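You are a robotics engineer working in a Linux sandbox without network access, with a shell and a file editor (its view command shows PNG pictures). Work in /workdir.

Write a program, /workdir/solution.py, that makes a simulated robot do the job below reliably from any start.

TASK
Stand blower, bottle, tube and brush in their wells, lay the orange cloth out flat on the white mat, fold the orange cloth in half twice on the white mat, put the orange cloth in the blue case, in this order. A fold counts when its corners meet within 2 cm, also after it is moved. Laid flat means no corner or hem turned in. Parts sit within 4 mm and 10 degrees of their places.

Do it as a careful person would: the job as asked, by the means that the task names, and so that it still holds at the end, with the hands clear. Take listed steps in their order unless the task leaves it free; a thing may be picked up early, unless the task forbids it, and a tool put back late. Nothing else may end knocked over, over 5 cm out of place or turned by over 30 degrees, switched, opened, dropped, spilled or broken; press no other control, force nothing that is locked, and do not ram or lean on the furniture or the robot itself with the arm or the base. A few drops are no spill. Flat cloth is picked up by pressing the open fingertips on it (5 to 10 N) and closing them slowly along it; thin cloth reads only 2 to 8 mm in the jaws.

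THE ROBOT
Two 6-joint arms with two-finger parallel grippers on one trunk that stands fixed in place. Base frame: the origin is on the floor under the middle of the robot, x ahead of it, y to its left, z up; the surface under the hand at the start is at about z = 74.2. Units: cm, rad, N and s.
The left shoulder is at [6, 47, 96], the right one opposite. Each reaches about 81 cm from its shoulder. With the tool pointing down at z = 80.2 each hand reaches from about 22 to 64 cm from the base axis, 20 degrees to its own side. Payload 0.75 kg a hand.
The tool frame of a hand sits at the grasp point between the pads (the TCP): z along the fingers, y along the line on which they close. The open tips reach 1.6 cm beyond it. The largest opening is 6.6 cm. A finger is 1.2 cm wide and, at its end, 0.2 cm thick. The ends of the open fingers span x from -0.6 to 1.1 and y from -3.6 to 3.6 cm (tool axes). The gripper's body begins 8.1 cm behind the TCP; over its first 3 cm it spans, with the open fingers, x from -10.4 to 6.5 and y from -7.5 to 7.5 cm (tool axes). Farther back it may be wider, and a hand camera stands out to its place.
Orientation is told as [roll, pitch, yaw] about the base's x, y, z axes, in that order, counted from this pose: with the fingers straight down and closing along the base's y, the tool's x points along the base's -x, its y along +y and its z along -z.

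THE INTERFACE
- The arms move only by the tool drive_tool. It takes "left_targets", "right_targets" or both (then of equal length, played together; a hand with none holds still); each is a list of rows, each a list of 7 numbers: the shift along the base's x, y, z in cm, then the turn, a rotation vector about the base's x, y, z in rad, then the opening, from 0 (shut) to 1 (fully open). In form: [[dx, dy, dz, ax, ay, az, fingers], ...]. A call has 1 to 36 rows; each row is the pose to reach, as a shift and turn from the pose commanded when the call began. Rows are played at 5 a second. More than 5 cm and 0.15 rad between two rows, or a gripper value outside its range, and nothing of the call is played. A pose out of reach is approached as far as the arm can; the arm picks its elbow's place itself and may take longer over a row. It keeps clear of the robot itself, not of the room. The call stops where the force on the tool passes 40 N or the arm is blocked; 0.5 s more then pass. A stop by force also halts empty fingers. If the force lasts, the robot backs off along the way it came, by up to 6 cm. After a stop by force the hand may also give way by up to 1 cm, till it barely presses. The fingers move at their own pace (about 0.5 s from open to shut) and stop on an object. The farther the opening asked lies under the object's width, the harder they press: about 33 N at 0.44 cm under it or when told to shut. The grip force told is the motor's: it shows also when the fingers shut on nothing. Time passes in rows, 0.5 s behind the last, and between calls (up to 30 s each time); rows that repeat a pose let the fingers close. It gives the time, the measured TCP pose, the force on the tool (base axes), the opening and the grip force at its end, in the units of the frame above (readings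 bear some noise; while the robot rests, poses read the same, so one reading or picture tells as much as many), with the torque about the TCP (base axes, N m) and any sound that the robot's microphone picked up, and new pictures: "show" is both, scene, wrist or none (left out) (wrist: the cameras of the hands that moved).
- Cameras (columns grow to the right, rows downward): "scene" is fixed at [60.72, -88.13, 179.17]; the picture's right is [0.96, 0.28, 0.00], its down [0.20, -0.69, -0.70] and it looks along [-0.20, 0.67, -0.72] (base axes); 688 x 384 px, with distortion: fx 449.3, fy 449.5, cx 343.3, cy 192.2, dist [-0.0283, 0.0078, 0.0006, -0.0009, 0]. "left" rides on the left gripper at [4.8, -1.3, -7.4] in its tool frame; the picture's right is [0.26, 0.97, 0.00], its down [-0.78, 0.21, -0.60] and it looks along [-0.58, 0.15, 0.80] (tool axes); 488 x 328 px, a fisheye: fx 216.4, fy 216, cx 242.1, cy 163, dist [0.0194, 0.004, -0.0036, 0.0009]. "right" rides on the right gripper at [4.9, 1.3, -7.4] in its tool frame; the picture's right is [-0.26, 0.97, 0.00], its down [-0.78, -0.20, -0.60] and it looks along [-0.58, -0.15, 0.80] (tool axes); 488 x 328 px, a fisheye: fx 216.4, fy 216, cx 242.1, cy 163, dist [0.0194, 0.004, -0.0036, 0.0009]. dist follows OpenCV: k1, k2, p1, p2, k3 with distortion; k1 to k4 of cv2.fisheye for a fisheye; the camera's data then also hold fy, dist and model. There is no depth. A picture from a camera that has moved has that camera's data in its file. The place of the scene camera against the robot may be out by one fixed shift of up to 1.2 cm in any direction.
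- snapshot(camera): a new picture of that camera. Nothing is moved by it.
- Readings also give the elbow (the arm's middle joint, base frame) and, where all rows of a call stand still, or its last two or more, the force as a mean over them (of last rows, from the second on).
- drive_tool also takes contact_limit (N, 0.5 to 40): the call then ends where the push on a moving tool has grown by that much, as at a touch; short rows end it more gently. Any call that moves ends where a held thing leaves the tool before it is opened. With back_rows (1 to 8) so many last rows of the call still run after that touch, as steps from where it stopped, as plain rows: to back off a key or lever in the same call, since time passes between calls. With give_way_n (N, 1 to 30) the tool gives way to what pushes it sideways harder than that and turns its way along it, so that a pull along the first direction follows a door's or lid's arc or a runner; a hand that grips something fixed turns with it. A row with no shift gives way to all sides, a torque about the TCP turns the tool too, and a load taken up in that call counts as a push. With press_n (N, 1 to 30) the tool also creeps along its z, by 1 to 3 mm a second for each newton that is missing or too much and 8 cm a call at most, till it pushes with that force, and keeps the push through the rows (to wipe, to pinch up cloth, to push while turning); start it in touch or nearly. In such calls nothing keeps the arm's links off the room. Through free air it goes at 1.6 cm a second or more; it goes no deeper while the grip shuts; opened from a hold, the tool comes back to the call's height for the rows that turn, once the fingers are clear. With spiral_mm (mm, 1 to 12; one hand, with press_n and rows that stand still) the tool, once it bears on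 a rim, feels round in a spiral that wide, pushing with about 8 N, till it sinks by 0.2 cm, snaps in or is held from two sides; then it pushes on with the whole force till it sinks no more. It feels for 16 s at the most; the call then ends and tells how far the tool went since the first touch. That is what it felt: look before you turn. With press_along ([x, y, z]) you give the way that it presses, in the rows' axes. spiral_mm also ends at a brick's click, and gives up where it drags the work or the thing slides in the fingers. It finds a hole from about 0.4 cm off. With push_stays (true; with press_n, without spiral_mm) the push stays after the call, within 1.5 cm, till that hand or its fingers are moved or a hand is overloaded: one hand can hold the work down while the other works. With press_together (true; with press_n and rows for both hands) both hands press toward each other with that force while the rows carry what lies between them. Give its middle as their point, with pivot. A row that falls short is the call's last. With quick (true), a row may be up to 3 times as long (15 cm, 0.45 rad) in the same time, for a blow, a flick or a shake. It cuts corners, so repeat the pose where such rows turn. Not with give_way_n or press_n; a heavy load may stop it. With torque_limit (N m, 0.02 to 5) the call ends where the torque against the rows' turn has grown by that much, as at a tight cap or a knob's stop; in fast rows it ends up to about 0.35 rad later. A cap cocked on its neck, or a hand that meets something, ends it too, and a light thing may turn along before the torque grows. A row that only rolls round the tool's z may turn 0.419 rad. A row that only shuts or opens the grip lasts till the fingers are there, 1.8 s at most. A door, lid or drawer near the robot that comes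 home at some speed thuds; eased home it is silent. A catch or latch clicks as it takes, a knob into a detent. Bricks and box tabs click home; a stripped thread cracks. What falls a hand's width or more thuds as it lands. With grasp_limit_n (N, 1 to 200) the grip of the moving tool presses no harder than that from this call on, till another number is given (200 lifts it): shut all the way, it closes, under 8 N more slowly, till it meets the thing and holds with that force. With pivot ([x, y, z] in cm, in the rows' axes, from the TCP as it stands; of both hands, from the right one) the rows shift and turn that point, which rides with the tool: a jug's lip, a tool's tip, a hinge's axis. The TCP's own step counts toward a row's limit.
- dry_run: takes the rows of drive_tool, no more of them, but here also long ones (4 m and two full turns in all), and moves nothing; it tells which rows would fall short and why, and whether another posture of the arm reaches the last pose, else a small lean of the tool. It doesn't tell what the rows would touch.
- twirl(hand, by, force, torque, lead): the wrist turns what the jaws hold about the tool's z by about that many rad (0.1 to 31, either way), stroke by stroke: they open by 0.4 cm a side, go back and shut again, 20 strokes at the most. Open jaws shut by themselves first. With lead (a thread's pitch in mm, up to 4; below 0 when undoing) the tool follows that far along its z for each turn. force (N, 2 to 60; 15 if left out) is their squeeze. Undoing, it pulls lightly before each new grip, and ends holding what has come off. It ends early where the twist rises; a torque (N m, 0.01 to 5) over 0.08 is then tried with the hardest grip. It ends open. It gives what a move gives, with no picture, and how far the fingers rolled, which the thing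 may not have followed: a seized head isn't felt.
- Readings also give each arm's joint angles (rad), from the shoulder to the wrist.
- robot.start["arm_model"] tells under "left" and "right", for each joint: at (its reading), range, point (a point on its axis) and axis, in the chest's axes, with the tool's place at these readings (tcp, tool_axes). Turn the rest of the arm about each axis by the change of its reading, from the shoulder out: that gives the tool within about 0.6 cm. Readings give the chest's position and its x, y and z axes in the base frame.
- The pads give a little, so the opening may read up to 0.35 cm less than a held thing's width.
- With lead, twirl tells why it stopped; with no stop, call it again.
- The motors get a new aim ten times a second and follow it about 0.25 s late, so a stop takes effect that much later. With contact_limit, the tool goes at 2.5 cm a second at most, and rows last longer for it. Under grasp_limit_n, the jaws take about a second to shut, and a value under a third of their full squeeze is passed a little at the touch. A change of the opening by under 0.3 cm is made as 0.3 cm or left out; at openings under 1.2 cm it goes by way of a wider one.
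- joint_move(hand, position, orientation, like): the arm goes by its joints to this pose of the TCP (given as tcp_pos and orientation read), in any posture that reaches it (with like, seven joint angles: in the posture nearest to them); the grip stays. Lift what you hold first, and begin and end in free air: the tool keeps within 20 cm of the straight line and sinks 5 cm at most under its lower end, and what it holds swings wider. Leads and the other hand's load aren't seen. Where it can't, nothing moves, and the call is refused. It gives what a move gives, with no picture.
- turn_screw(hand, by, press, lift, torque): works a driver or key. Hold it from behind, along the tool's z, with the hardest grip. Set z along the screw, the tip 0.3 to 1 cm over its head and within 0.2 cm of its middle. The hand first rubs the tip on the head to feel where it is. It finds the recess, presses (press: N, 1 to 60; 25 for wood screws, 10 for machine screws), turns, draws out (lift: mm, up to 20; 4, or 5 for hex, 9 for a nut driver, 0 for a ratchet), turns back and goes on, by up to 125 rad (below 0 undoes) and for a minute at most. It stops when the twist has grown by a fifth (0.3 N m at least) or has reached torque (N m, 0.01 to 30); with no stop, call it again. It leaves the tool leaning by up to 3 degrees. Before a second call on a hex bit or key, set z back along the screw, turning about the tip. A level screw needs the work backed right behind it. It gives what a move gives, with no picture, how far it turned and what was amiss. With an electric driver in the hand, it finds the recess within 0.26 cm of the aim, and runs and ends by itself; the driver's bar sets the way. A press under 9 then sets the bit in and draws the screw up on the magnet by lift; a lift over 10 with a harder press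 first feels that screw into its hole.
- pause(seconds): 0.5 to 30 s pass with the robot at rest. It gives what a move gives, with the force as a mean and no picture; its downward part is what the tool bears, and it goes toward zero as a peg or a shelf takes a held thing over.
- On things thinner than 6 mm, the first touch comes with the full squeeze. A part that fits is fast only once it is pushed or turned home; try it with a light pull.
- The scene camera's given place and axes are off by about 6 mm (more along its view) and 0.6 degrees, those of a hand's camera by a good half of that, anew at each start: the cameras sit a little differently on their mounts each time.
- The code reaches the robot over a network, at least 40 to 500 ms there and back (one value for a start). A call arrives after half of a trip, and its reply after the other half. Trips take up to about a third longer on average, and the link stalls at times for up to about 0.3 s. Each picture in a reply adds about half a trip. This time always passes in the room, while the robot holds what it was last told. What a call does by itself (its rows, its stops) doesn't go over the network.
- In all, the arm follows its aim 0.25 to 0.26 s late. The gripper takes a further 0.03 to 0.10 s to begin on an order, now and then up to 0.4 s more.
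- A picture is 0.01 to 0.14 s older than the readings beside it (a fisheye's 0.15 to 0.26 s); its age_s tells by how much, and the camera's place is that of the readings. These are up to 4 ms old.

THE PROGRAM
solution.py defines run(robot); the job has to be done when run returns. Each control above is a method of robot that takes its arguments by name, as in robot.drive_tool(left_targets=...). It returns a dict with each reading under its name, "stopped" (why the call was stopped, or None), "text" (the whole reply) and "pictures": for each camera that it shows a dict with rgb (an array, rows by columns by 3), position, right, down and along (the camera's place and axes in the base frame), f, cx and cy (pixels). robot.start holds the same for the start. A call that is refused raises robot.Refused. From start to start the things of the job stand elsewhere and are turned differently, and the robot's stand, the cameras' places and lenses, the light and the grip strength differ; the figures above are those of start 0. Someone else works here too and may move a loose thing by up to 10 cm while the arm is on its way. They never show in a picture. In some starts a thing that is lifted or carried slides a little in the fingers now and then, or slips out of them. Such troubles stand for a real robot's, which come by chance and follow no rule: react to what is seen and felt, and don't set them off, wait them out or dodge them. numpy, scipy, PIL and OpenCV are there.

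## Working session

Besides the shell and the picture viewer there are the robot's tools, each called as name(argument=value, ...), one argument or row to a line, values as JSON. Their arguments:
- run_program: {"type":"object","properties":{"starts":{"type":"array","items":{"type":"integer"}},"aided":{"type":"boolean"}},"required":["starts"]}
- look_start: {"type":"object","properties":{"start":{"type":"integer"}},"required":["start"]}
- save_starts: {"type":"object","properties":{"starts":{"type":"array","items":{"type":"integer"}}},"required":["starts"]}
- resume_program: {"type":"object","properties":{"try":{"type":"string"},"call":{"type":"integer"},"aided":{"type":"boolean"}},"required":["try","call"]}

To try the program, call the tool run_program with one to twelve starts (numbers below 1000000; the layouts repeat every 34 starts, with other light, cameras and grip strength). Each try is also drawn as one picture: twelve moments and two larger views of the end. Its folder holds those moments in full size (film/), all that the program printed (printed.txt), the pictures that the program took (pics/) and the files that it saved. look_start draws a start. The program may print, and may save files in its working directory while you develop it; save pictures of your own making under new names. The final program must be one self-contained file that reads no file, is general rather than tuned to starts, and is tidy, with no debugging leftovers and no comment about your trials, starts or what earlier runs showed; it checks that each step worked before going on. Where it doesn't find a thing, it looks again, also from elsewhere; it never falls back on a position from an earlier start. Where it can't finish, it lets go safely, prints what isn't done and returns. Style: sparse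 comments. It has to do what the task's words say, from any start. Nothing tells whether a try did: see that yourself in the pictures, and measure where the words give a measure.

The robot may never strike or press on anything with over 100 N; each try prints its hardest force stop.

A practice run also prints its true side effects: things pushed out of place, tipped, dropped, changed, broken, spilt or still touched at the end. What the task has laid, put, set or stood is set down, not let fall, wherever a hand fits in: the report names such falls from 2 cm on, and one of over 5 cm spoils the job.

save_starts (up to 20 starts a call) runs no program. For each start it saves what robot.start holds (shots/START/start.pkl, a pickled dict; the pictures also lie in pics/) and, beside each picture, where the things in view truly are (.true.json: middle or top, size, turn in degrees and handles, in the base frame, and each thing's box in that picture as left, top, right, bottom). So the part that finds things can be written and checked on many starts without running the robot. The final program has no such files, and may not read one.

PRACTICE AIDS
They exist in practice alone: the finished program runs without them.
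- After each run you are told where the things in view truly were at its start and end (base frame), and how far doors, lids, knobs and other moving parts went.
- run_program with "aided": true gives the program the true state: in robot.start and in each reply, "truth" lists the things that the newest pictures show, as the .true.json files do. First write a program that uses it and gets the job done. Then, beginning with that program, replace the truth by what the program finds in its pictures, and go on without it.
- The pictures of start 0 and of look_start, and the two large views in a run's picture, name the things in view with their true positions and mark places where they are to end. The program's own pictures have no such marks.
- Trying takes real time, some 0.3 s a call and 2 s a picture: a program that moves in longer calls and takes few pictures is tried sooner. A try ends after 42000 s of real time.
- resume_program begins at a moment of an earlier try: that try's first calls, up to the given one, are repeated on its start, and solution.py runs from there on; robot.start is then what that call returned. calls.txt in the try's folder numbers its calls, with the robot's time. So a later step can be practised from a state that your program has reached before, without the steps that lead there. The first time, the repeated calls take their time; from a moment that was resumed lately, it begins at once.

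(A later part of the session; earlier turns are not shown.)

```bash
cd /workdir; sed -i "s/^for groups in .*/B=['off','camp','camr','base','baser']\nfor groups in (B,B+['len'],B+['len','grav'],B+['len','scale'],B+['len','sin','cos'],B+['len','play'],B+['len','sgn']):/; s/s if len(groups)==4 or 'sgn' in groups else ''/s if len(groups)<7 or 'grav' in groups else ''/" cal2.py; python3 cal2.py
```

```text
['off', 'camp', 'camr', 'base', 'baser']
  0 l 23 rms mm 0.9 deg 0.13  off[ 0.89 -0.06 -0.02 -2.98  0.49  3.63] camp[0.23 0.29 0.14] camr[-0.48 -0.19 -0.27] base[ 0.16 -0.26  0.06] baser[ 0.29 -0.02]
  0 r 20 rms mm 1.2 deg 0.12  off[-0.24 -0.33 -0.65  1.28  2.42 -1.49] camp[-0.13 -0.42  0.22] camr[-0.12 -0.01  0.07] base[ 0.59 -0.26 -0.07] baser[0.16 0.73]
  9 l 19 rms mm 1.4 deg 0.20  off[ 0.52  0.13 -0.74 -2.33  2.59 -0.4 ] camp[-0.79  0.22  0.07] camr[-0.18  0.19  0.01] base[ 0.61 -0.2  -0.08] baser[0.26 0.23]
  9 r 20 rms mm 1.3 deg 0.18  off[ 0.37 -0.52  0.16 -1.13 -0.95  0.01] camp[-0.22 -0.09 -0.17] camr[-0.06 -0.04  0.02] base[-0.31  0.11 -0.08] baser[-0.24  0.27]
  11 l 21 rms mm 1.2 deg 0.17  off[-0.76  0.05 -0.09  2.29 -0.42 -3.06] camp[ 0.07  0.01 -0.73] camr[-0.15  0.01  0.12] base[-0.21  0.17 -0.01] baser[-0.05 -0.05]
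  11 r 21 rms mm 1.5 deg 0.20  off[ 0.59 -0.36 -1.22 -2.01  1.99  1.87] camp[ 0.2   0.32 -0.37] camr[ 0.28  0.17 -0.02] base[ 0.22  0.05 -0.6 ] baser[-0.16  0.8 ]
['off', 'camp', 'camr', 'base', 'baser', 'len']
  0 l 23 rms mm 0.9 deg 0.13  off[ 0.89 -0.03 -0.16 -2.99  0.59  3.64] camp[0.23 0.3  0.07] camr[-0.48 -0.18 -0.27] base[ 0.16 -0.27 -0.01] baser[ 0.29 -0.02] len[-0.06 -0.02]
  0 r 20 rms mm 1.1 deg 0.12  off[-0.28 -0.26 -0.58  1.27  2.23 -1.54] camp[-0.13 -0.44  0.15] camr[-0.15  0.01  0.08] base[ 0.59 -0.16  0.05] baser[0.15 0.72] len[-0.14 -0.05]
  9 l 19 rms mm 1.3 deg 0.19  off[ 0.48  0.14 -0.89 -2.34  2.6  -0.43] camp[-0.75  0.22  0.02] camr[-0.18  0.2   0.02] base[ 0.76 -0.4  -0.06] baser[0.31 0.29] len[-0.14 -0.21]
  9 r 20 rms mm 1.3 deg 0.17  off[ 0.36 -0.51  0.17 -1.13 -1.    0.  ] camp[-0.21 -0.09 -0.19] camr[-0.06 -0.04  0.02] base[-0.28  0.14 -0.04] baser[-0.25  0.28] len[-0.05 -0.02]
  11 l 21 rms mm 1.2 deg 0.17  off[-0.77  0.07 -0.1   2.28 -0.43 -3.07] camp[ 0.08  0.   -0.75] camr[-0.15  0.01  0.12] base[-0.21  0.16 -0.  ] baser[-0.05 -0.04] len[-0.03 -0.01]
  11 r 21 rms mm 1.2 deg 0.18  off[ 0.6  -0.79 -1.17 -2.03  2.09  1.88] camp[ 0.27  0.33 -0.46] camr[ 0.24  0.15 -0.02] base[ 0.46  0.38 -0.83] baser[-0.37  0.93] len[-0.05 -0.34]
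['off', 'camp', 'camr', 'base', 'baser', 'len', 'grav']
  0 l 23 rms mm 0.9 deg 0.11  off[ 0.87 -0.26  0.29 -3.01  0.61  3.62] grav[ 0.01 -0.11 -0.74  0.02] camp[0.24 0.28 0.05] camr[-0.47 -0.11 -0.26] base[ 0.17 -0.29 -0.1 ] baser[ 0.28 -0.  ] len[-0.05  0.  ]
  0 r 20 rms mm 1.0 deg 0.11  off[-0.28 -0.72  0.06  1.28  2.32 -1.53] grav[ 0.03 -0.14  0.05 -0.14] camp[-0.11 -0.42  0.07] camr[-0.12 -0.    0.07] base[ 0.66 -0.1  -0.12] baser[0.14 0.77] len[-0.16 -0.02]
  9 l 19 rms mm 1.2 deg 0.18  off[ 0.43  0.05  0.77 -2.39  2.77 -0.46] grav[-0.01 -0.53 -1.    0.25] camp[-0.67  0.21 -0.04] camr[-0.25  0.21  0.03] base[ 0.81 -0.55 -0.25] baser[0.38 0.51] len[-0.12 -0.33]
  9 r 20 rms mm 1.2 deg 0.17  off[ 0.35 -0.95  0.69 -1.15 -0.86 -0.  ] grav[ 0.03 -0.14  0.11  0.03] camp[-0.2  -0.09 -0.22] camr[-0.06 -0.06  0.02] base[-0.23  0.21 -0.16] baser[-0.28  0.33] len[-0.09 -0.02]
  11 l 21 rms mm 1.3 deg 0.17  off[-0.77  0.15  0.16  2.27 -0.39 -3.08] grav[-0.01 -0.12 -1.14  0.01] camp[ 0.12  0.   -0.8 ] camr[-0.15  0.07  0.12] base[-0.19  0.15 -0.09] baser[-0.02 -0.01] len[-0.03 -0.05]
  11 r 21 rms mm 1.2 deg 0.18  off[ 0.59 -0.92 -0.35 -2.02  2.14  1.85] grav[ 0.01 -0.25 -0.56 -0.01] camp[ 0.31  0.31 -0.52] camr[ 0.26  0.17 -0.01] base[ 0.49  0.49 -0.9 ] baser[-0.44  0.97] len[-0.08 -0.4 ]
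['off', 'camp', 'camr', 'base', 'baser', 'len', 'scale']
  0 l 23 rms mm 0.9 deg 0.12 
  0 r 20 rms mm 1.0 deg 0.11 
  9 l 19 rms mm 1.3 deg 0.18 
  9 r 20 rms mm 1.3 deg 0.17 
  11 l 21 rms mm 1.3 deg 0.17 
  11 r 21 rms mm 1.2 deg 0.18 
['off', 'camp', 'camr', 'base', 'baser', 'len', 'sin', 'cos']
  0 l 23 rms mm 0.9 deg 0.11 
  0 r 20 rms mm 1.0 deg 0.11 
  9 l 19 rms mm 1.2 deg 0.18 
  9 r 20 rms mm 1.3 deg 0.17 
  11 l 21 rms mm 1.3 deg 0.17 
  11 r 21 rms mm 1.1 deg 0.14 
['off', 'camp', 'camr', 'base', 'baser', 'len', 'play']
  0 l 23 rms mm 0.9 deg 0.13 
  0 r 20 rms mm 1.1 deg 0.12 
  9 l 19 rms mm 1.2 deg 0.18 
  9 r 20 rms mm 1.3 deg 0.17 
  11 l 21 rms mm 1.2 deg 0.17 
  11 r 21 rms mm 1.2 deg 0.18 
['off', 'camp', 'camr', 'base', 'baser', 'len', 'sgn']
  0 l 23 rms mm 0.9 deg 0.12 
  0 r 20 rms mm 1.1 deg 0.12 
  9 l 19 rms mm 1.3 deg 0.18 
  9 r 20 rms mm 1.3 deg 0.17 
  11 l 21 rms mm 1.2 deg 0.17 
  11 r 21 rms mm 1.2 deg 0.18 
```

```bash
cd /workdir; cat > t.py <<'EOF'
import sys; sys.path.insert(0,'src')
from kin0 import *; from cam0 import *
import pickle
np.set_printoptions(suppress=True,linewidth=220,precision=2)
rows=[]
for sn in (0,9,11):
    L=pickle.load(open(f'runs/004_start{sn}/log.pkl','rb'))
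    row=[]
    for h in ('left','right'):
        rs=[r for r in L if h in r.get('pictures',{})]
        im=np.percentile([r['pictures'][h]['rgb'] for r in rs],85,axis=0).astype(np.uint8)
        r=rs[0]; c=Cam(r['pictures'][h]); Rt=tool_R(r[h+'_orientation']); p=np.array(r[h+'_tcp_pos'])
        print(sn,h,Rt.T@(c.p-p),(Rt.T@c.R).T.ravel()*100,c.f,c.c,c.d*100)
        S=6
        for y in (-3.3,3.3):
            u0=np.array([176,135] if (y<0)==(h=='right') and h=='right' else [0,0])
            u0={('left',-3.3):(160,120),('left',3.3):(312,155),('right',-3.3):(176,150),('right',3.3):(332,115)}[h,y]
            x0,y0=u0[0]-30,u0[1]-28
            cr=cv2.resize((255*(im[y0:y0+60,x0:x0+60,::-1]/255)**.6).astype(np.uint8),None,fx=S,fy=S,interpolation=cv2.INTER_CUBIC)
            for t in ([-.6,y,1.6],[.6,y,1.6],[0,y,1.6],[0,y,0]):
                u=(c.proj(p+Rt@t)-[x0,y0]+.5)*S
                cv2.circle(cr,tuple(u.astype(int).tolist()),3,(0,0,255),-1)
            row.append(cr)
    rows.append(np.hstack(row))
cv2.imwrite('v/a.png',np.vstack(rows))
EOF
python3 t.py
```

```text
0 left [ 4.96 -1.43 -7.34] [ 25.48  96.7    0.07 -77.66  20.51 -59.57 -57.62  15.12  80.32] [216.4 216. ] [242.1 163. ] [ 1.94  0.4  -0.36  0.09]
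0 right [ 4.82  1.33 -7.33] [-25.79  96.62  -0.03 -77.58 -20.73 -59.59 -57.58 -15.34  80.3 ] [216.4 216. ] [242.1 163. ] [ 1.94  0.4  -0.36  0.09]
9 left [ 4.96 -1.46 -7.36] [ 25.49  96.7    0.05 -77.66  20.5  -59.57 -57.61  15.15  80.32] [216.4 216. ] [242.1 163. ] [ 1.94  0.4  -0.36  0.09]
9 right [ 4.81  1.33 -7.34] [-25.64  96.66   0.07 -77.58 -20.53 -59.67 -57.66 -15.35  80.25] [216.4 216. ] [242.1 163. ] [ 1.94  0.4  -0.36  0.09]
11 left [ 4.97 -1.44 -7.35] [ 25.52  96.69   0.02 -77.67  20.51 -59.55 -57.58  15.18  80.34] [216.4 216. ] [242.1 163. ] [ 1.94  0.4  -0.36  0.09]
11 right [ 4.79  1.33 -7.36] [-25.59  96.67   0.   -77.51 -20.52 -59.76 -57.77 -15.29  80.18] [216.4 216. ] [242.1 163. ] [ 1.94  0.4  -0.36  0.09]
```

View /workdir/v/a.png

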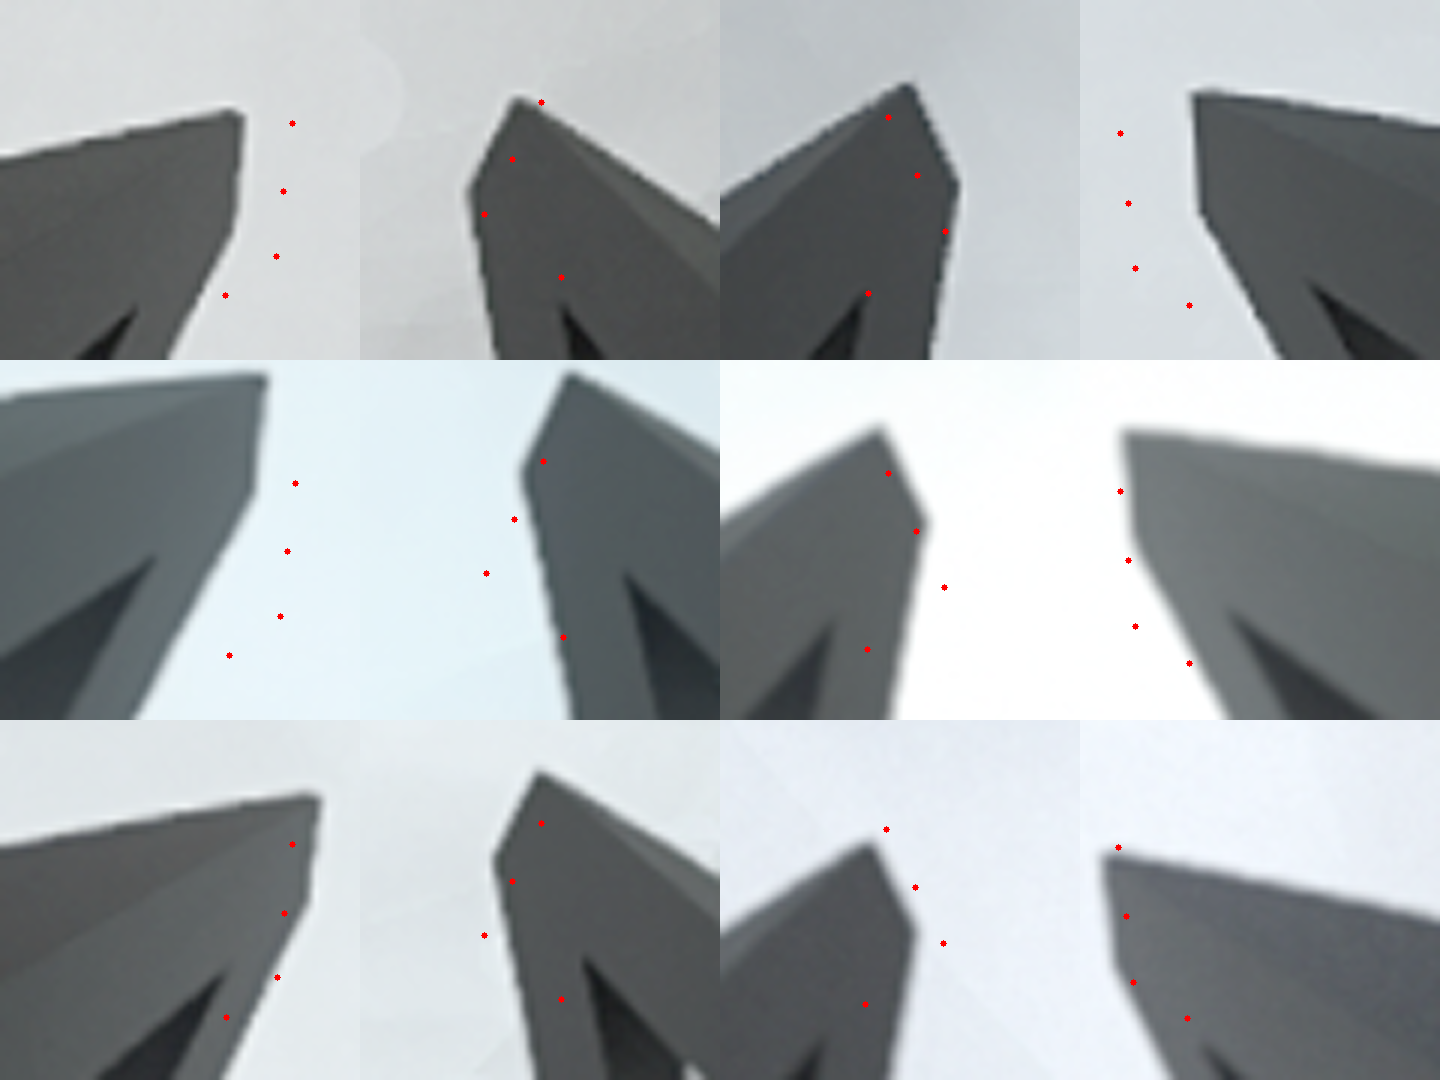

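```bash
cd /workdir; cat > t.py <<'EOF'
import sys; sys.path.insert(0,'src')
from kin0 import *; from cam0 import *
import pickle
exec(open('cal2.py').read().split('def design')[0])
for sn in (0,9,11):
    L=pickle.load(open(f'runs/004_start{sn}/log.pkl','rb')); st=pickle.load(open(f'shots/{sn}/start.pkl','rb'))
    for h in ('left','right'):
        k=Kin(st,h); E=[];T=[];G=[];S=[];qp=None
        for r in L:
            if r['h']!=h: continue
            q=np.array(r[h+'_joint angles'])[J6]; p,R,J,A,P=k.fk(q,True)
            if qp is not None:
                E.append(r['cmd'][2]-q); T.append(J[:3].T@r[h+'_contact_force']/100+J[3:].T@r[h+'_torque']); G.append(grav(k,q)); S.append(r['cmd'][2]-qp)
            qp=r['cmd'][2]
        E=np.array(E)*1000;T=np.array(T);G=np.array(G);S=np.array(S)
        print(sn,h)
        for j in range(6):
            A=np.c_[T[:,j],G[:,j],np.ones(len(T))]; x=np.linalg.lstsq(A,E[:,j],rcond=None)[0]
            big=np.abs(S[:,j])>.05
            s=np.sign(S[big,j]); B=np.c_[s,s*np.abs(G[big,j]),G[big,j],np.ones(big.sum())]; y=np.linalg.lstsq(B,E[big,j],rcond=None)[0]
            print('  j',j,'e=',x,'res %.1f'%np.std(A@x-E[:,j]),'sd %.1f'%E[:,j].std(),' sign model',y,'res %.1f'%np.std(B@y-E[big,j]),'G %.1f..%.1f'%(G[:,j].min(),G[:,j].max()),'tau+ %.2f tau- %.2f'%(T[big,j][s>0].mean(),T[big,j][s<0].mean()))
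EOF
python3 t.py
```

```text
0 left
  j 0 e= [-5.88  0.    4.6 ] res 2.8 sd 3.2  sign model [1.35 0.   0.   4.33] res 3.5 G 0.0..0.0 tau+ 0.09 tau- 0.13
  j 1 e= [  0.47   2.5  -26.39] res 12.1 sd 12.4  sign model [12.78  0.86 -3.04  5.18] res 5.0 G 1.1..7.7 tau+ 0.33 tau- 0.16
  j 2 e= [ -6.77   4.2  -18.23] res 3.7 sd 8.8  sign model [-17.92   8.19   0.07  -5.24] res 5.0 G 3.1..3.8 tau+ -1.23 tau- 1.48
  j 3 e= [12.01 70.05 -8.97] res 2.9 sd 3.7  sign model [0. 0. 0. 0.] res nan G -0.1..0.0 tau+ nan tau- nan
  j 4 e= [ 3.8  -4.56  0.31] res 4.4 sd 5.2  sign model [  4.7  -14.02 -15.32   1.97] res 6.0 G -0.2..0.4 tau+ 0.39 tau- 0.02
  j 5 e= [ -48.86 -267.23    9.53] res 4.9 sd 5.5  sign model [   5.26 -388.06 -313.81    4.04] res 4.6 G -0.0..0.0 tau+ -0.00 tau- 0.01
0 right
  j 0 e= [-2.02  0.    9.94] res 3.5 sd 3.6  sign model [0.96 0.   0.   7.67] res 3.3 G 0.0..0.0 tau+ -0.10 tau- 0.00
  j 1 e= [ 8.83 -7.86 30.78] res 16.4 sd 18.9  sign model [129.63 -14.5  -21.95 142.71] res 14.7 G 2.4..8.9 tau+ 0.72 tau- 0.08
  j 2 e= [ -0.15 -60.99 243.18] res 27.3 sd 28.3  sign model [ 61.11 -20.54  22.23 -37.45] res 26.5 G 3.2..3.7 tau+ -1.07 tau- 1.54
  j 3 e= [ -4.99 109.13 -24.72] res 6.1 sd 7.1  sign model [0. 0. 0. 0.] res nan G -0.1..0.1 tau+ nan tau- nan
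  j 4 e= [ -2.29  34.87 -39.14] res 17.1 sd 18.0  sign model [-33.43 159.71  21.54 -41.38] res 21.6 G -0.2..0.3 tau+ 0.63 tau- -0.65
  j 5 e= [  89.36 -748.88   25.34] res 12.1 sd 13.4  sign model [   5.21   40.86 -412.14    9.79] res 8.6 G -0.0..0.0 tau+ -0.02 tau- -0.01
9 left
  j 0 e= [-3.39  0.    4.83] res 2.9 sd 3.1  sign model [0.76 0.   0.   5.94] res 3.3 G 0.0..0.0 tau+ -0.17 tau- 0.09
  j 1 e= [ 9.57 -1.74  3.08] res 12.8 sd 13.5  sign model [-20.89   5.19  -0.88  -6.62] res 8.9 G 2.3..8.7 tau+ 0.51 tau- 0.05
  j 2 e= [ -5.47 -13.52  42.94] res 10.0 sd 12.0  sign model [-58.54  18.72 -10.81  35.79] res 15.5 G 3.2..3.8 tau+ -1.47 tau- 1.39
  j 3 e= [  1.33 200.43  -8.71] res 2.8 sd 7.2  sign model [0. 0. 0. 0.] res nan G -0.1..0.1 tau+ nan tau- nan
  j 4 e= [ 3.67 15.62 -3.15] res 8.6 sd 9.1  sign model [-10.15  37.68 -21.77   0.49] res 11.9 G -0.2..0.4 tau+ 0.58 tau- -0.24
  j 5 e= [  -7.69 -621.73   10.24] res 4.9 sd 6.4  sign model [   1.31  107.96 -731.31    9.23] res 6.5 G -0.0..0.0 tau+ 0.00 tau- 0.01
9 right
  j 0 e= [-3.28  0.   12.19] res 3.8 sd 3.9  sign model [ 0.14  0.    0.   11.25] res 4.8 G 0.0..0.0 tau+ 0.06 tau- 0.17
  j 1 e= [-6.42 -0.61 -0.14] res 16.5 sd 16.9  sign model [31.76 -1.71 -8.26 43.19] res 15.6 G 2.4..9.1 tau+ 0.32 tau- 0.27
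  j 2 e= [-2.98 -8.23 42.48] res 20.6 sd 21.0  sign model [-79.83  21.44 -11.93  63.4 ] res 31.2 G 3.0..3.8 tau+ -0.92 tau- 1.50
  j 3 e= [  2.56  70.83 -25.12] res 7.0 sd 7.4  sign model [0. 0. 0. 0.] res nan G -0.1..0.1 tau+ nan tau- nan
  j 4 e= [ -0.07  42.51 -38.5 ] res 17.2 sd 17.8  sign model [  5.59 -12.05  38.6  -42.23] res 21.3 G -0.2..0.4 tau+ 0.37 tau- -0.05
  j 5 e= [-135.28 -504.66   21.81] res 8.4 sd 10.2  sign model [   2.17   99.49 -689.11   19.77] res 13.5 G -0.0..0.0 tau+ -0.01 tau- 0.02
11 left
  j 0 e= [-1.39  0.    4.34] res 3.5 sd 3.5  sign model [1.46 0.   0.   5.04] res 4.4 G 0.0..0.0 tau+ -0.13 tau- 0.09
  j 1 e= [  3.13   3.69 -28.1 ] res 11.1 sd 11.8  sign model [ 5.26  1.6  -0.92 -3.79] res 8.8 G 2.4..7.9 tau+ 0.43 tau- 0.05
  j 2 e= [-5.91 -9.29 23.66] res 7.8 sd 10.4  sign model [ 12.01  -1.58   1.55 -10.7 ] res 12.1 G 3.0..3.8 tau+ -1.08 tau- 1.43
  j 3 e= [ -3.89 118.28  -8.62] res 2.9 sd 4.6  sign model [0. 0. 0. 0.] res nan G -0.1..0.1 tau+ nan tau- nan
  j 4 e= [ 5.76 11.16  0.52] res 6.0 sd 7.0  sign model [  9.57 -40.77 -15.93  -0.94] res 6.6 G -0.2..0.4 tau+ 0.48 tau- -0.58
  j 5 e= [  -2.2  -195.31   10.07] res 4.8 sd 5.0  sign model [   0.12   14.37 -140.41    7.28] res 6.4 G -0.0..0.0 tau+ -0.01 tau- -0.00
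11 right
  j 0 e= [-0.98  0.   13.25] res 4.7 sd 4.7  sign model [-0.62  0.    0.   10.25] res 4.8 G 0.0..0.0 tau+ -0.07 tau- 0.11
  j 1 e= [ 2.96 -3.04 15.38] res 15.4 sd 15.9  sign model [21.11 -0.17 -7.18 38.88] res 13.7 G 2.3..8.7 tau+ 0.32 tau- 0.07
  j 2 e= [ -5.75 -37.62 144.68] res 17.0 sd 18.7  sign model [-54.45  17.   -31.95 130.  ] res 25.6 G 2.8..3.8 tau+ -0.98 tau- 1.15
  j 3 e= [  5.26  68.96 -29.76] res 8.2 sd 8.4  sign model [0. 0. 0. 0.] res nan G -0.1..0.1 tau+ nan tau- nan
  j 4 e= [  5.38  37.66 -36.87] res 16.9 sd 17.4  sign model [  25.12 -123.12  -22.78  -44.37] res 22.2 G -0.2..0.4 tau+ 0.38 tau- -0.42
  j 5 e= [  19.35 -748.27   27.95] res 11.2 sd 13.1  sign model [  -2.81  132.17 -901.77   18.51] res 11.2 G -0.0..0.0 tau+ -0.00 tau- 0.01
numpy/_core/_methods.py:222: RuntimeWarning: Degrees of freedom <= 0 for slice
  ret = _var(a, axis=axis, dtype=dtype, out=out, ddof=ddof,
numpy/_core/_methods.py:180: RuntimeWarning: invalid value encountered in divide
  arrmean = um.true_divide(arrmean, div, out=arrmean,
numpy/_core/_methods.py:214: RuntimeWarning: invalid value encountered in scalar divide
  ret = ret.dtype.type(ret / rcount)
/workdir/t.py:21: RuntimeWarning: Mean of empty slice.
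  print('  j',j,'e=',x,'res %.1f'%np.std(A@x-E[:,j]),'sd %.1f'%E[:,j].std(),' sign model',y,'res %.1f'%np.std(B@y-E[big,j]),'G %.1f..%.1f'%(G[:,j].min(),G[:,j].max()),'tau+ %.2f tau- %.2f'%(T[big,j][s>0].mean(),T[big,j][s<0].mean()))
numpy/_core/_methods.py:144: RuntimeWarning: invalid value encountered in scalar divide
  ret = ret.dtype.type(ret / rcount)
```

```bash
cd /workdir; cat > t.py <<'EOF'
import sys; sys.path.insert(0,'src')
from kin0 import *; from cam0 import *
import pickle
exec(open('cal2.py').read().split('def design')[0])
for sn in (0,9,11):
    L=pickle.load(open(f'runs/004_start{sn}/log.pkl','rb')); st=pickle.load(open(f'shots/{sn}/start.pkl','rb'))
    for h in ('left','right'):
        k=Kin(st,h); E=[];T=[];G=[];S=[];JI=[];qp=None;tag=[]
        for r in L:
            if r['h']!=h: continue
            q=np.array(r[h+'_joint angles'])[J6]; p,R,J,A,P=k.fk(q,True)
            if qp is not None:
                E.append(r['cmd'][2]-q); T.append(J[:3].T@r[h+'_contact_force']/100+J[3:].T@r[h+'_torque']); G.append(grav(k,q)); JI.append(np.linalg.inv(J)); tag.append(r['tag']=='small')
                u=np.r_[r['cmd'][0]-cp[0],logr(r['cmd'][1]@cp[1].T)]; S.append(JI[-1]@u)
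            qp=r['cmd'][2]; cp=r['cmd']
        E=np.array(E);T=np.array(T);G=np.array(G);S=np.array(S);JI=np.array(JI);big=~np.array(tag)
        s=np.tanh(S/.03); n=big.sum()
        A=np.zeros((n,6,6+6+6)); A[:,:,:6]=-JI[big]
        for j in range(6): A[:,j,6+j]=s[big,j]; A[:,j,12+j]=G[big,j]*(j in (1,2,4))
        x=np.linalg.lstsq(A.reshape(-1,18),E[big].ravel(),rcond=1e-9)[0]
        print(sn,h,'start',st[h+'_tcp_pos'],st[h+'_orientation'],'d',x[:3],x[3:6]*1000,'b',x[6:12]*1000,'g',x[12:]*1000,'res',(A@x-E[big]).std(0)*1000)
        E2=(E+JI@x[:6])*1000
        if sn==9 and h=='right':
            for i in range(len(E2)): print('   ',int(tag[i]),np.sign(S[i]).astype(int),E2[i].round().astype(int),T[i],G[i,1:3])
EOF
python3 t.py
```

```text
0 left start [29.76, 38.01, 103.18] [0.004, 0.007, -0.002] d [-0.    0.06  0.27] [-9.42  0.34  0.57] b [ 2.39 18.1   8.75  1.95  4.47  2.17] g [-0.   -3.72 -0.56  0.    4.31  0.  ] res [2.1  5.85 4.84 4.01 5.73 4.48]
0 right start [35.34, -0.78, 95.43] [-0.014, 0.007, 0.002] d [ 0.15 -0.16  1.18] [17.76 13.78 -6.14] b [ 1.91 17.06 -0.19  0.51 -3.54  3.51] g [ 0.   -3.83  0.87  0.   -2.22  0.  ] res [ 3.52 12.41 20.47  8.13 18.25  6.21]
9 left start [42.66, 29.36, 101.3] [0.005, 0.011, 0.0] d [-0.04  0.07  0.55] [-15.47  -0.19  -1.29] b [ 1.88 16.38  5.32 -1.53  0.35  1.21] g [ -0.    -3.86   0.63   0.   -22.65   0.  ] res [ 3.76 11.4  13.09  9.75 10.13  7.77]
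9 right start [28.91, -1.91, 103.85] [-0.012, 0.007, 0.004] d [0.55 0.02 1.61] [28.55 -0.45 -3.64] b [ 1.56 19.79  7.29 -1.61  5.29  1.84] g [ 0.   -2.84 -7.45  0.   -5.89  0.  ] res [ 3.03 11.79 15.07  6.07 17.57  8.71]
    0 [ 1  1 -1 -1  1  1] [ -5  18 -68   3  25   1] [ 0.63  0.48  1.39  0.2   1.11 -0.03] [7.67 3.81]
    0 [-1 -1  1 -1 -1 -1] [ -6 -51   4  -2 -36   4] [ 0.08  0.28 -1.42  0.07 -1.17  0.03] [6.32 3.74]
    0 [-1  1 -1  1 -1  1] [ -7  10 -48  -5   6  16] [ 0.27  0.53  1.66  0.04  1.13 -0.04] [6.69 3.76]
    0 [ 1 -1  1 -1 -1 -1] [ -4 -35   0   1 -31   3] [ 0.34  0.19 -1.14  0.12 -0.61 -0.01] [3.51 3.32]
    0 [-1  1 -1  1  1  1] [ -4   5 -36  -1  13  13] [ 0.18 -0.03  1.05  0.07  0.59  0.  ] [4.64 3.39]
    0 [ 1  1 -1 -1  1 -1] [  0 -31 -23  -5  -9  11] [0.13 1.1  1.31 0.   0.36 0.01] [4.94 3.8 ]
    0 [-1  1 -1 -1  1 -1] [ -3  -6 -30   4  -1 -12] [0.41 0.96 2.02 0.17 1.25 0.  ] [7.69 3.29]
    0 [ 1 -1 -1  1  1 -1] [ -1 -47 -21   2  -6 -11] [-0.03  0.19 -0.85 -0.   -0.91 -0.  ] [7.14 3.29]
    0 [ 1  1  1 -1 -1  1] [  0   5 -30  -2   6   3] [-0.05 -1.12 -0.82  0.   -0.07 -0.02] [7.38 3.5 ]
    0 [ 1  1 -1  1  1 -1] [ -5  -5 -36   7 -13  -5] [-0.03  0.87  1.2  -0.06  1.25  0.04] [9.07 3.55]
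    0 [-1 -1  1  1 -1  1] [-10 -34 -22   1  11   3] [-0.13  0.25 -1.16 -0.09 -1.02 -0.02] [6.73 3.55]
    0 [-1  1 -1  1  1 -1] [ -7  -3 -30   9 -10  -1] [0.29 0.94 1.82 0.16 1.03 0.03] [6.81 3.62]
    0 [ 1  1 -1 -1 -1  1] [ -9   0 -35  21   8 -19] [-0.19  0.57  1.79 -0.    1.14  0.03] [7.75 3.61]
    0 [-1  1 -1 -1  1 -1] [ -8 -11 -37   1  12  -7] [0.39 0.93 1.69 0.15 0.93 0.06] [7.7  3.56]
    0 [-1 -1  1  1 -1 -1] [-12 -38 -20  -8   5   3] [ 0.18  0.14 -1.2   0.06 -0.71  0.01] [5.81 3.14]
    0 [ 1  1 -1 -1  1 -1] [ -3 -17 -24   3 -15  -6] [-0.15  0.75  1.66 -0.06  0.86  0.02] [6.01 3.59]
    0 [ 1  1 -1  1  1  1] [ -9  13 -58   2  25  -5] [ 0.14  0.2   1.19  0.02  1.11 -0.01] [8.01 3.57]
    0 [ 1  1  1  1 -1  1] [-10  11 -41  11  23  -6] [-0.2  -1.11 -0.78 -0.09 -0.07 -0.02] [7.87 3.39]
    0 [-1 -1  1  1 -1 -1] [ -3 -40  -7  -8 -13  10] [ 0.13 -0.25 -1.74  0.05 -0.89 -0.01] [4.99 3.05]
    0 [-1  1 -1 -1  1 -1] [ -9  -3 -24   2 -10 -13] [0.35 0.35 1.44 0.22 0.78 0.08] [5.73 3.39]
    0 [ 1  1 -1 -1 -1 -1] [ -4 -17   4  -2 -46   6] [0.25 0.41 1.69 0.08 1.29 0.  ] [8.28 3.64]
    0 [-1 -1  1  1  1  1] [ -9 -35 -26   4  15   9] [ 0.13  0.35 -1.29  0.03 -1.16 -0.03] [6.52 3.62]
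    0 [ 1 -1  1 -1 -1 -1] [ -1 -28 -20   0   2  -3] [-0.19  0.12 -1.14 -0.02 -0.7   0.01] [5.06 3.57]
    1 [-1  1 -1  1  1 -1] [ -9 -21 -29   2   3  -5] [ 0.12  0.34 -0.16  0.01 -0.19 -0.01] [5.06 3.57]
    1 [-1  1 -1  1  1 -1] [ -9 -13 -35   4   6  -4] [-0.15  0.67  0.93 -0.08  0.35  0.01] [5.07 3.58]
    1 [-1  1 -1  1  1 -1] [-10  -5 -34   5   8  -7] [ 0.09  0.46  1.15 -0.01  0.51 -0.02] [5.08 3.6 ]
    1 [ 1 -1  1 -1 -1  1] [ -4 -13 -25   1   6   1] [-0.09 -0.14 -0.28 -0.04 -0.12 -0.01] [5.08 3.6 ]
    1 [ 1 -1  1 -1 -1  1] [ -6 -20 -17   1   3   0] [-0.27 -0.33 -1.58 -0.06 -0.85  0.01] [5.08 3.59]
    1 [ 1 -1  1 -1 -1  1] [ -5 -28 -20   0   4  -1] [-0.21 -0.28 -1.27 -0.06 -0.68 -0.  ] [5.06 3.57]
    1 [ 1 -1  1 -1 -1  1] [ -3 -33 -18   0   3   2] [-0.22 -0.15 -1.4  -0.06 -0.8  -0.  ] [5.04 3.56]
    1 [ 1 -1  1 -1 -1  1] [ -4 -33 -17   0   3   1] [ 0.26  0.34 -1.11  0.13 -0.79 -0.02] [5.   3.57]
    1 [ 1 -1  1 -1 -1  1] [ -5 -33 -17   1   3   0] [-0.31 -0.24 -1.59 -0.11 -0.9  -0.01] [4.96 3.56]
    1 [-1  1 -1  1  1 -1] [ -9 -26 -28   3   8  -5] [-0.1   0.16 -0.42 -0.01 -0.26  0.01] [4.96 3.56]
    1 [-1  1 -1  1  1 -1] [-12 -19 -37   5   9 -10] [ 0.56  0.68  0.46  0.19  0.07 -0.  ] [4.96 3.56]
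    1 [-1  1 -1  1  1 -1] [-11 -11 -37   4  11  -9] [-0.08  0.84  1.34 -0.06  0.47 -0.01] [4.97 3.58]
    1 [ 1  1 -1 -1  1  1] [ -6  -4 -35   2  10  -3] [ 0.25  0.77  1.45  0.11  0.59 -0.01] [4.99 3.59]
    1 [ 1  1 -1 -1  1  1] [ -7   2 -36   2  11  -2] [-0.26  0.46  1.45 -0.11  0.68 -0.01] [5.   3.61]
    1 [ 1  1 -1 -1  1  1] [ -6   5 -37   3  13  -2] [ 0.07  0.74  1.99  0.    0.93 -0.01] [5.02 3.61]
    1 [-1 -1  1  1 -1 -1] [-10  -3 -27   5   9  -7] [0.11 0.1  0.8  0.03 0.44 0.01] [5.03 3.61]
    1 [-1 -1  1  1 -1 -1] [-13  -9 -19   5   7 -10] [-0.11 -0.52 -1.19 -0.05 -0.58  0.  ] [5.03 3.61]
    1 [-1 -1  1  1 -1 -1] [-10 -15 -19   6   6  -8] [-0.12 -0.16 -1.26 -0.05 -0.73  0.01] [5.02 3.6 ]
    1 [-1 -1  1  1 -1 -1] [-12 -21 -18   5   5 -11] [ 0.24 -0.36 -1.27  0.07 -0.67 -0.01] [5.01 3.59]
    1 [-1 -1  1  1 -1 -1] [-13 -28 -17   5   4  -9] [ 0.11 -0.13 -1.05  0.06 -0.6   0.01] [5.   3.57]
    1 [-1 -1  1  1 -1 -1] [-11 -30 -22   5   5  -6] [ 0.09 -0.18 -1.42  0.02 -0.77 -0.03] [4.96 3.56]
    1 [ 1  1 -1 -1  1  1] [ -5 -23 -29   2   7   1] [ 0.1   0.16 -0.49 -0.   -0.37 -0.02] [4.96 3.56]
    1 [ 1  1 -1 -1  1  1] [ -5 -17 -37   0   8   0] [0.1  0.79 0.79 0.05 0.27 0.01] [4.96 3.56]
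    1 [ 1  1 -1 -1  1  1] [ -8 -11 -39   0  10  -4] [0.34 0.43 0.77 0.16 0.39 0.03] [4.97 3.57]
    1 [ 1 -1 -1 -1  1  1] [ -8 -14 -37   0  12  -3] [-0.09  0.31  0.81 -0.08  0.34 -0.04] [4.98 3.58]
    1 [ 1 -1 -1 -1  1  1] [ -8 -16 -37   0  14  -3] [-0.25  0.83  1.07 -0.13  0.32 -0.03] [4.98 3.59]
    1 [ 1 -1 -1 -1  1  1] [ -8 -19 -37   0  15  -3] [0.17 0.82 1.03 0.11 0.32 0.01] [4.99 3.6 ]
    1 [-1  1  1  1 -1 -1] [ -8 -16 -30   0   7  -3] [-0.24  0.6   0.33 -0.03  0.03  0.04] [4.99 3.6 ]
    1 [-1  1  1  1 -1 -1] [ -7 -13 -24   2   5  -3] [ 0.03 -0.33 -0.87  0.06 -0.33  0.01] [5.  3.6]
    1 [-1  1  1  1 -1 -1] [ -7 -10 -19   2   2  -3] [-0.19 -0.4  -0.91 -0.07 -0.36 -0.02] [5.  3.6]
    1 [-1  1  1  1 -1 -1] [ -7  -7 -21   3   6  -3] [ 0.06 -0.32 -0.77  0.02 -0.32 -0.03] [4.99 3.6 ]
    1 [-1  1  1  1 -1 -1] [ -8  -4 -21   3   3  -4] [ 0.03 -0.66 -1.15  0.02 -0.41 -0.01] [4.98 3.59]
    1 [-1  1  1  1 -1 -1] [ -7  -1 -18   3   3  -4] [-0.35 -0.52 -0.91 -0.1  -0.3   0.03] [4.98 3.59]
    1 [ 1 -1 -1 -1  1  1] [ -8  -4 -26   3  13  -4] [-0.03 -0.03 -0.24  0.01 -0.23  0.02] [4.98 3.59]
    1 [ 1 -1 -1 -1  1  1] [ -8  -8 -32   3  11  -4] [-0.08  0.23  0.42 -0.04  0.11 -0.01] [4.97 3.58]
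    1 [ 1 -1 -1 -1  1  1] [ -8 -11 -37   2  12  -4] [-0.32  0.6   1.21 -0.11  0.49  0.01] [4.97 3.58]
    0 [-1 -1  1 -1  1 -1] [-11  -7 -24   4  16  -9] [-0.03 -0.15 -1.2   0.03 -0.79  0.02] [2.39 3.51]
11 left start [32.34, 33.34, 106.21] [0.002, 0.009, 0.0] d [-0.05  0.04  0.33] [-12.96  -0.06  -0.04] b [ 3.31 16.82  6.84  4.59  5.12  1.33] g [-0.  -3.8 -0.9  0.   0.6  0. ] res [3.9  8.46 9.43 4.38 6.   5.77]
11 right start [28.99, -0.24, 103.68] [-0.014, 0.007, 0.0] d [-0.41 -0.19  0.49] [ 1.94 29.38  6.38] b [ 0.78 14.96  3.98  1.32  2.01 -0.51] g [-0.   -2.4   2.16  0.    3.51  0.  ] res [ 4.   11.86 18.16  9.61 18.54  7.88]
```

```bash
cd /workdir; sed -i 's/JI.append(np.linalg.inv(J)); tag/JI.append(np.linalg.inv(J)); tag/; s/S.append(JI\[-1\]@u)/S.append(JI[-1]@u); JI[-1][:,3:]=JI[-1][:,3:]@R/; s/for i in range(len(E2)): print/for i in range(24): print/' t.py; python3 t.py
```

```text
0 left start [29.76, 38.01, 103.18] [0.004, 0.007, -0.002] d [-0.02  0.05  0.28] [ 5.63 -9.49 -1.45] b [ 2.49 18.2   8.5   1.65  4.94  3.2 ] g [ 0.   -3.76 -0.5   0.   -0.32  0.  ] res [1.48 5.44 3.48 1.78 3.11 3.01]
0 right start [35.34, -0.78, 95.43] [-0.014, 0.007, 0.002] d [-0.28 -0.3   1.75] [-18.5  -13.75  -1.39] b [ 4.03 19.14 -5.42  2.29 -2.1   5.27] g [ -0.    -7.01   5.76   0.   -18.2    0.  ] res [ 3.05  9.46 14.01  2.66 10.66  3.91]
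9 left start [42.66, 29.36, 101.3] [0.005, 0.011, 0.0] d [ 0.   -0.09  0.7 ] [ 10.59 -18.83   2.84] b [ 2.44 18.82  9.21  1.56  4.11  4.1 ] g [  0.    -3.58  -1.8    0.   -10.33   0.  ] res [ 1.85 10.33  9.37  1.95  5.91  2.74]
9 right start [28.91, -1.91, 103.85] [-0.012, 0.007, 0.004] d [-0.08 -0.25  1.26] [-20.49 -12.59   1.04] b [ 2.83 19.78  6.59 -0.07  2.79  3.44] g [ -0.    -4.67   1.     0.   -18.88   0.  ] res [2.2  7.66 6.26 2.48 5.34 3.32]
    0 [ 1  1 -1 -1  1  1] [  2 -10 -10  -1  -3  -1] [ 0.63  0.48  1.39  0.2   1.11 -0.03] [7.67 3.81]
    0 [-1 -1  1 -1 -1 -1] [ -1 -51   9  -1  -7   0] [ 0.08  0.28 -1.42  0.07 -1.17  0.03] [6.32 3.74]
    0 [-1  1 -1  1 -1  1] [ -5  -7 -12  -4  -5   7] [ 0.27  0.53  1.66  0.04  1.13 -0.04] [6.69 3.76]
    0 [ 1 -1  1 -1 -1 -1] [  1 -37   7  -3  -7  -1] [ 0.34  0.19 -1.14  0.12 -0.61 -0.01] [3.51 3.32]
    0 [-1  1 -1  1  1  1] [-4 -8 -8 -2  3  3] [ 0.18 -0.03  1.05  0.07  0.59  0.  ] [4.64 3.39]
    0 [ 1  1 -1 -1  1 -1] [  1 -43  -1  -2  -3  -1] [0.13 1.1  1.31 0.   0.36 0.01] [4.94 3.8 ]
    0 [-1  1 -1 -1  1 -1] [ -2 -18   6  -1  -5  -6] [0.41 0.96 2.02 0.17 1.25 0.  ] [7.69 3.29]
    0 [ 1 -1 -1  1  1 -1] [  3 -52   5   0   1  -2] [-0.03  0.19 -0.85 -0.   -0.91 -0.  ] [7.14 3.29]
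    0 [ 1  1  1 -1 -1  1] [  3 -12  11  -2  -8   5] [-0.05 -1.12 -0.82  0.   -0.07 -0.02] [7.38 3.5 ]
    0 [ 1  1 -1  1  1 -1] [ -1 -14  -8   6   0  -5] [-0.03  0.87  1.2  -0.06  1.25  0.04] [9.07 3.55]
    0 [-1 -1  1  1 -1  1] [ -5 -52  17  -2  -7   5] [-0.13  0.25 -1.16 -0.09 -1.02 -0.02] [6.73 3.55]
    0 [-1  1 -1  1  1 -1] [ -6 -13  -5   2  -3  -5] [0.29 0.94 1.82 0.16 1.03 0.03] [6.81 3.62]
    0 [ 1  1 -1 -1 -1  1] [  3 -14   2  -1 -15  -1] [-0.19  0.57  1.79 -0.    1.14  0.03] [7.75 3.61]
    0 [-1  1 -1 -1  1 -1] [  1 -27   3  -3  -9  -1] [0.39 0.93 1.69 0.15 0.93 0.06] [7.7  3.56]
    0 [-1 -1  1  1 -1 -1] [ -8 -46   4  -7  -2  -2] [ 0.18  0.14 -1.2   0.06 -0.71  0.01] [5.81 3.14]
    0 [ 1  1 -1 -1  1 -1] [  2 -18 -14   2   6  -5] [-0.15  0.75  1.66 -0.06  0.86  0.02] [6.01 3.59]
    0 [ 1  1 -1  1  1  1] [ -2 -13   1  -2  -5  -1] [ 0.14  0.2   1.19  0.02  1.11 -0.01] [8.01 3.57]
    0 [ 1  1  1  1 -1  1] [  2 -12  13  -1  -8   6] [-0.2  -1.11 -0.78 -0.09 -0.07 -0.02] [7.87 3.39]
    0 [-1 -1  1  1 -1 -1] [  0 -44   9  -5  -8   4] [ 0.13 -0.25 -1.74  0.05 -0.89 -0.01] [4.99 3.05]
    0 [-1  1 -1 -1  1 -1] [ -5  -4 -10  -2   4 -10] [0.35 0.35 1.44 0.22 0.78 0.08] [5.73 3.39]
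    0 [ 1  1 -1 -1 -1 -1] [ -1 -19  13  -2 -23   0] [0.25 0.41 1.69 0.08 1.29 0.  ] [8.28 3.64]
    0 [-1 -1  1  1  1  1] [ -4 -53  14   0  -4   7] [ 0.13  0.35 -1.29  0.03 -1.16 -0.03] [6.52 3.62]
    0 [ 1 -1  1 -1 -1 -1] [  4 -41   8  -1  -7  -6] [-0.19  0.12 -1.14 -0.02 -0.7   0.01] [5.06 3.57]
    1 [-1  1 -1  1  1 -1] [ -4 -34  -1   1  -5  -8] [ 0.12  0.34 -0.16  0.01 -0.19 -0.01] [5.06 3.57]
11 left start [32.34, 33.34, 106.21] [0.002, 0.009, 0.0] d [-0.1   0.02  0.32] [  8.63 -11.44   0.08] b [ 3.12 16.96  6.27  2.74  4.2   2.07] g [-0.   -3.86 -0.62  0.   -1.14  0.  ] res [3.54 7.19 7.75 1.7  4.2  4.01]
11 right start [28.99, -0.24, 103.68] [-0.014, 0.007, 0.0] d [-0.4  -0.01  0.97] [-16.87 -11.47 -12.  ] b [ 1.46 17.72  3.05  1.24 -3.24  0.67] g [  0.    -4.33   3.31   0.   -45.99   0.  ] res [ 3.53 10.25 19.69  4.3  14.72  6.94]
```

```bash
cd /workdir; cat > t.py <<'EOF'
import sys; sys.path.insert(0,'src')
from kin0 import *; from cam0 import *
import pickle,copy
from scipy.optimize import least_squares
from scipy.ndimage import map_coordinates
np.set_printoptions(suppress=True,linewidth=220,precision=3)
sets=[]
camp={(0,'left'):[.23,.29,.14],(0,'right'):[-.13,-.42,.22],(9,'left'):[-.79,.22,.07],(9,'right'):[-.22,-.09,-.17],(11,'left'):[.07,.01,-.73],(11,'right'):[.2,.32,-.37]}
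camr={(0,'left'):[-.48,-.19,-.27],(0,'right'):[-.12,-.01,.07],(9,'left'):[-.18,.19,.01],(9,'right'):[-.06,-.04,.02],(11,'left'):[-.15,.01,.12],(11,'right'):[.28,.17,-.02]}
for sn in (0,9,11):
    L=pickle.load(open(f'runs/004_start{sn}/log.pkl','rb'))
    for h in ('left','right'):
        rs=[r for r in L if h in r.get('pictures',{})]
        im=np.percentile([r['pictures'][h]['rgb'].mean(2) for r in rs],85,axis=0)
        r=rs[0]; c=Cam(r['pictures'][h]); Rt=tool_R(r[h+'_orientation']); p=np.array(r[h+'_tcp_pos'])
        c.p=Rt.T@(c.p-p); c.R=Rt.T@c.R
        sets.append((sn,h,c,cv2.GaussianBlur(im,(0,0),.7)))
def model(m):
    w,x0,x1,a,b,cc,th=m; P=[];T=[]
    for s in (-1,1):
        for A,B,ts,fl in (([x0,w,1.6],[x1,w,1.6],np.linspace(.25,.75,6),1),([x0,w,1.6],[x0-a,w,.6],np.linspace(.3,3,10),-1),([x1,w+th,1.6],[x1+b,w+th+cc,.6],np.linspace(.3,2.5,10),1)):
            A=np.array(A)*[1,s,1];B=np.array(B)*[1,s,1]
            for t in ts: P.append(A+(B-A)*t); T.append((B-A)*fl*s)
    return np.array(P),np.array(T)
def cams(x,i):
    c=copy.copy(sets[i][2]); c.p=c.p+x[:3]; c.R=rv(x[3:])@c.R; return c
X=np.array([np.r_[camp[s[:2]],np.radians(camr[s[:2]])] for s in sets]); X0=X.copy()
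m=np.array([3.3,-.6,.6,.2,.2,.3,.2])
for w in (14,10,6,3,2):
    P,T=model(m); M=[]
    for i,s in enumerate(sets):
        c=cams(X[i],i); u=c.proj(P); t=c.proj(P+.02*T)-u; t/=np.linalg.norm(t,axis=1)[:,None]; n=np.c_[t[:,1],-t[:,0]]
        ss=np.arange(-w-1,w+1.01,.25); Q=u[:,None]+n[:,None]*ss[None,:,None]
        Lm=map_coordinates(s[3],[Q[...,1],Q[...,0]],order=3); g=Lm[:,8:]-Lm[:,:-8]
        if w==14 and i==0: print(np.sign(g[np.arange(len(g)),np.abs(g).argmax(1)]))
        j=np.abs(g).argmax(1); M.append((u+n*ss[j+4][:,None],n))
    def res(z):
        P,T=model(z[:7]); X=z[7:].reshape(-1,6)
        return np.concatenate([((cams(X[i],i).proj(P)-M[i][0])*M[i][1]).sum(1)/.3 for i in range(6)]+[((X-X0)/[.15,.15,.15,.004,.004,.004]).ravel(),[(z[0]-3.3)/.05,(z[1]+z[2])/.01,(z[6]-.2)/.05]])
    s=least_squares(res,np.r_[m,X.ravel()],loss='soft_l1'); m=s.x[:7]; X=s.x[7:].reshape(-1,6)
    print(w,m,np.abs(s.fun[:52*6]).mean()*.3)
print(np.c_[X[:,:3],X0[:,:3],np.degrees(X[:,3:]),np.degrees(X0[:,3:])])
ims=[]
for i,s in enumerate(sets[:4]):
    im=cv2.cvtColor(cv2.resize(s[3][70:230,110:380].astype(np.uint8),None,fx=2.5,fy=2.5,interpolation=cv2.INTER_CUBIC),8)
    for u in cams(X[i],i).proj(model(m)[0]): cv2.circle(im,tuple(((u-[110,70]+.5)*2.5).astype(int).tolist()),1,(0,0,255),-1)
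    ims.append(im)
cv2.imwrite('v/a.png',np.vstack([np.hstack(ims[:2]),np.hstack(ims[2:])]))
EOF
python3 t.py
```

```text
[1. 1. 1. 1. 1. 1. 1. 1. 1. 1. 1. 1. 1. 1. 1. 1. 1. 1. 1. 1. 1. 1. 1. 1. 1. 1. 1. 1. 1. 1. 1. 1. 1. 1. 1. 1. 1. 1. 1. 1. 1. 1. 1. 1. 1. 1. 1. 1. 1. 1. 1. 1.]
14 [ 3.338 -0.531  0.533  0.166  0.263  0.245 -0.096] 0.15497409899866257
10 [ 3.358 -0.523  0.525  0.165  0.262  0.253 -0.014] 0.1309996974068148
6 [ 3.355 -0.522  0.523  0.166  0.265  0.237 -0.007] 0.1132140183309223
3 [ 3.356 -0.526  0.528  0.165  0.261  0.247 -0.035] 0.10889319292995338
2 [ 3.355 -0.523  0.525  0.165  0.264  0.241 -0.019] 0.10895824890288076
[[-0.113  0.425 -0.046  0.23   0.29   0.14   0.674 -0.038 -0.095 -0.48  -0.19  -0.27 ]
 [-0.394 -0.627  0.144 -0.13  -0.42   0.22  -0.744 -0.12  -0.334 -0.12  -0.01   0.07 ]
 [-0.874  0.462  0.037 -0.79   0.22   0.07   1.048 -0.487  0.452 -0.18   0.19   0.01 ]
 [-0.404 -0.32  -0.302 -0.22  -0.09  -0.17  -1.422 -0.226 -0.012 -0.06  -0.04   0.02 ]
 [-0.198  0.18  -0.863  0.07   0.01  -0.73   1.219 -0.016  0.395 -0.15   0.01   0.12 ]
 [-0.032 -0.13  -0.221  0.2    0.32  -0.37  -1.567  0.225 -0.331  0.28   0.17  -0.02 ]]
```

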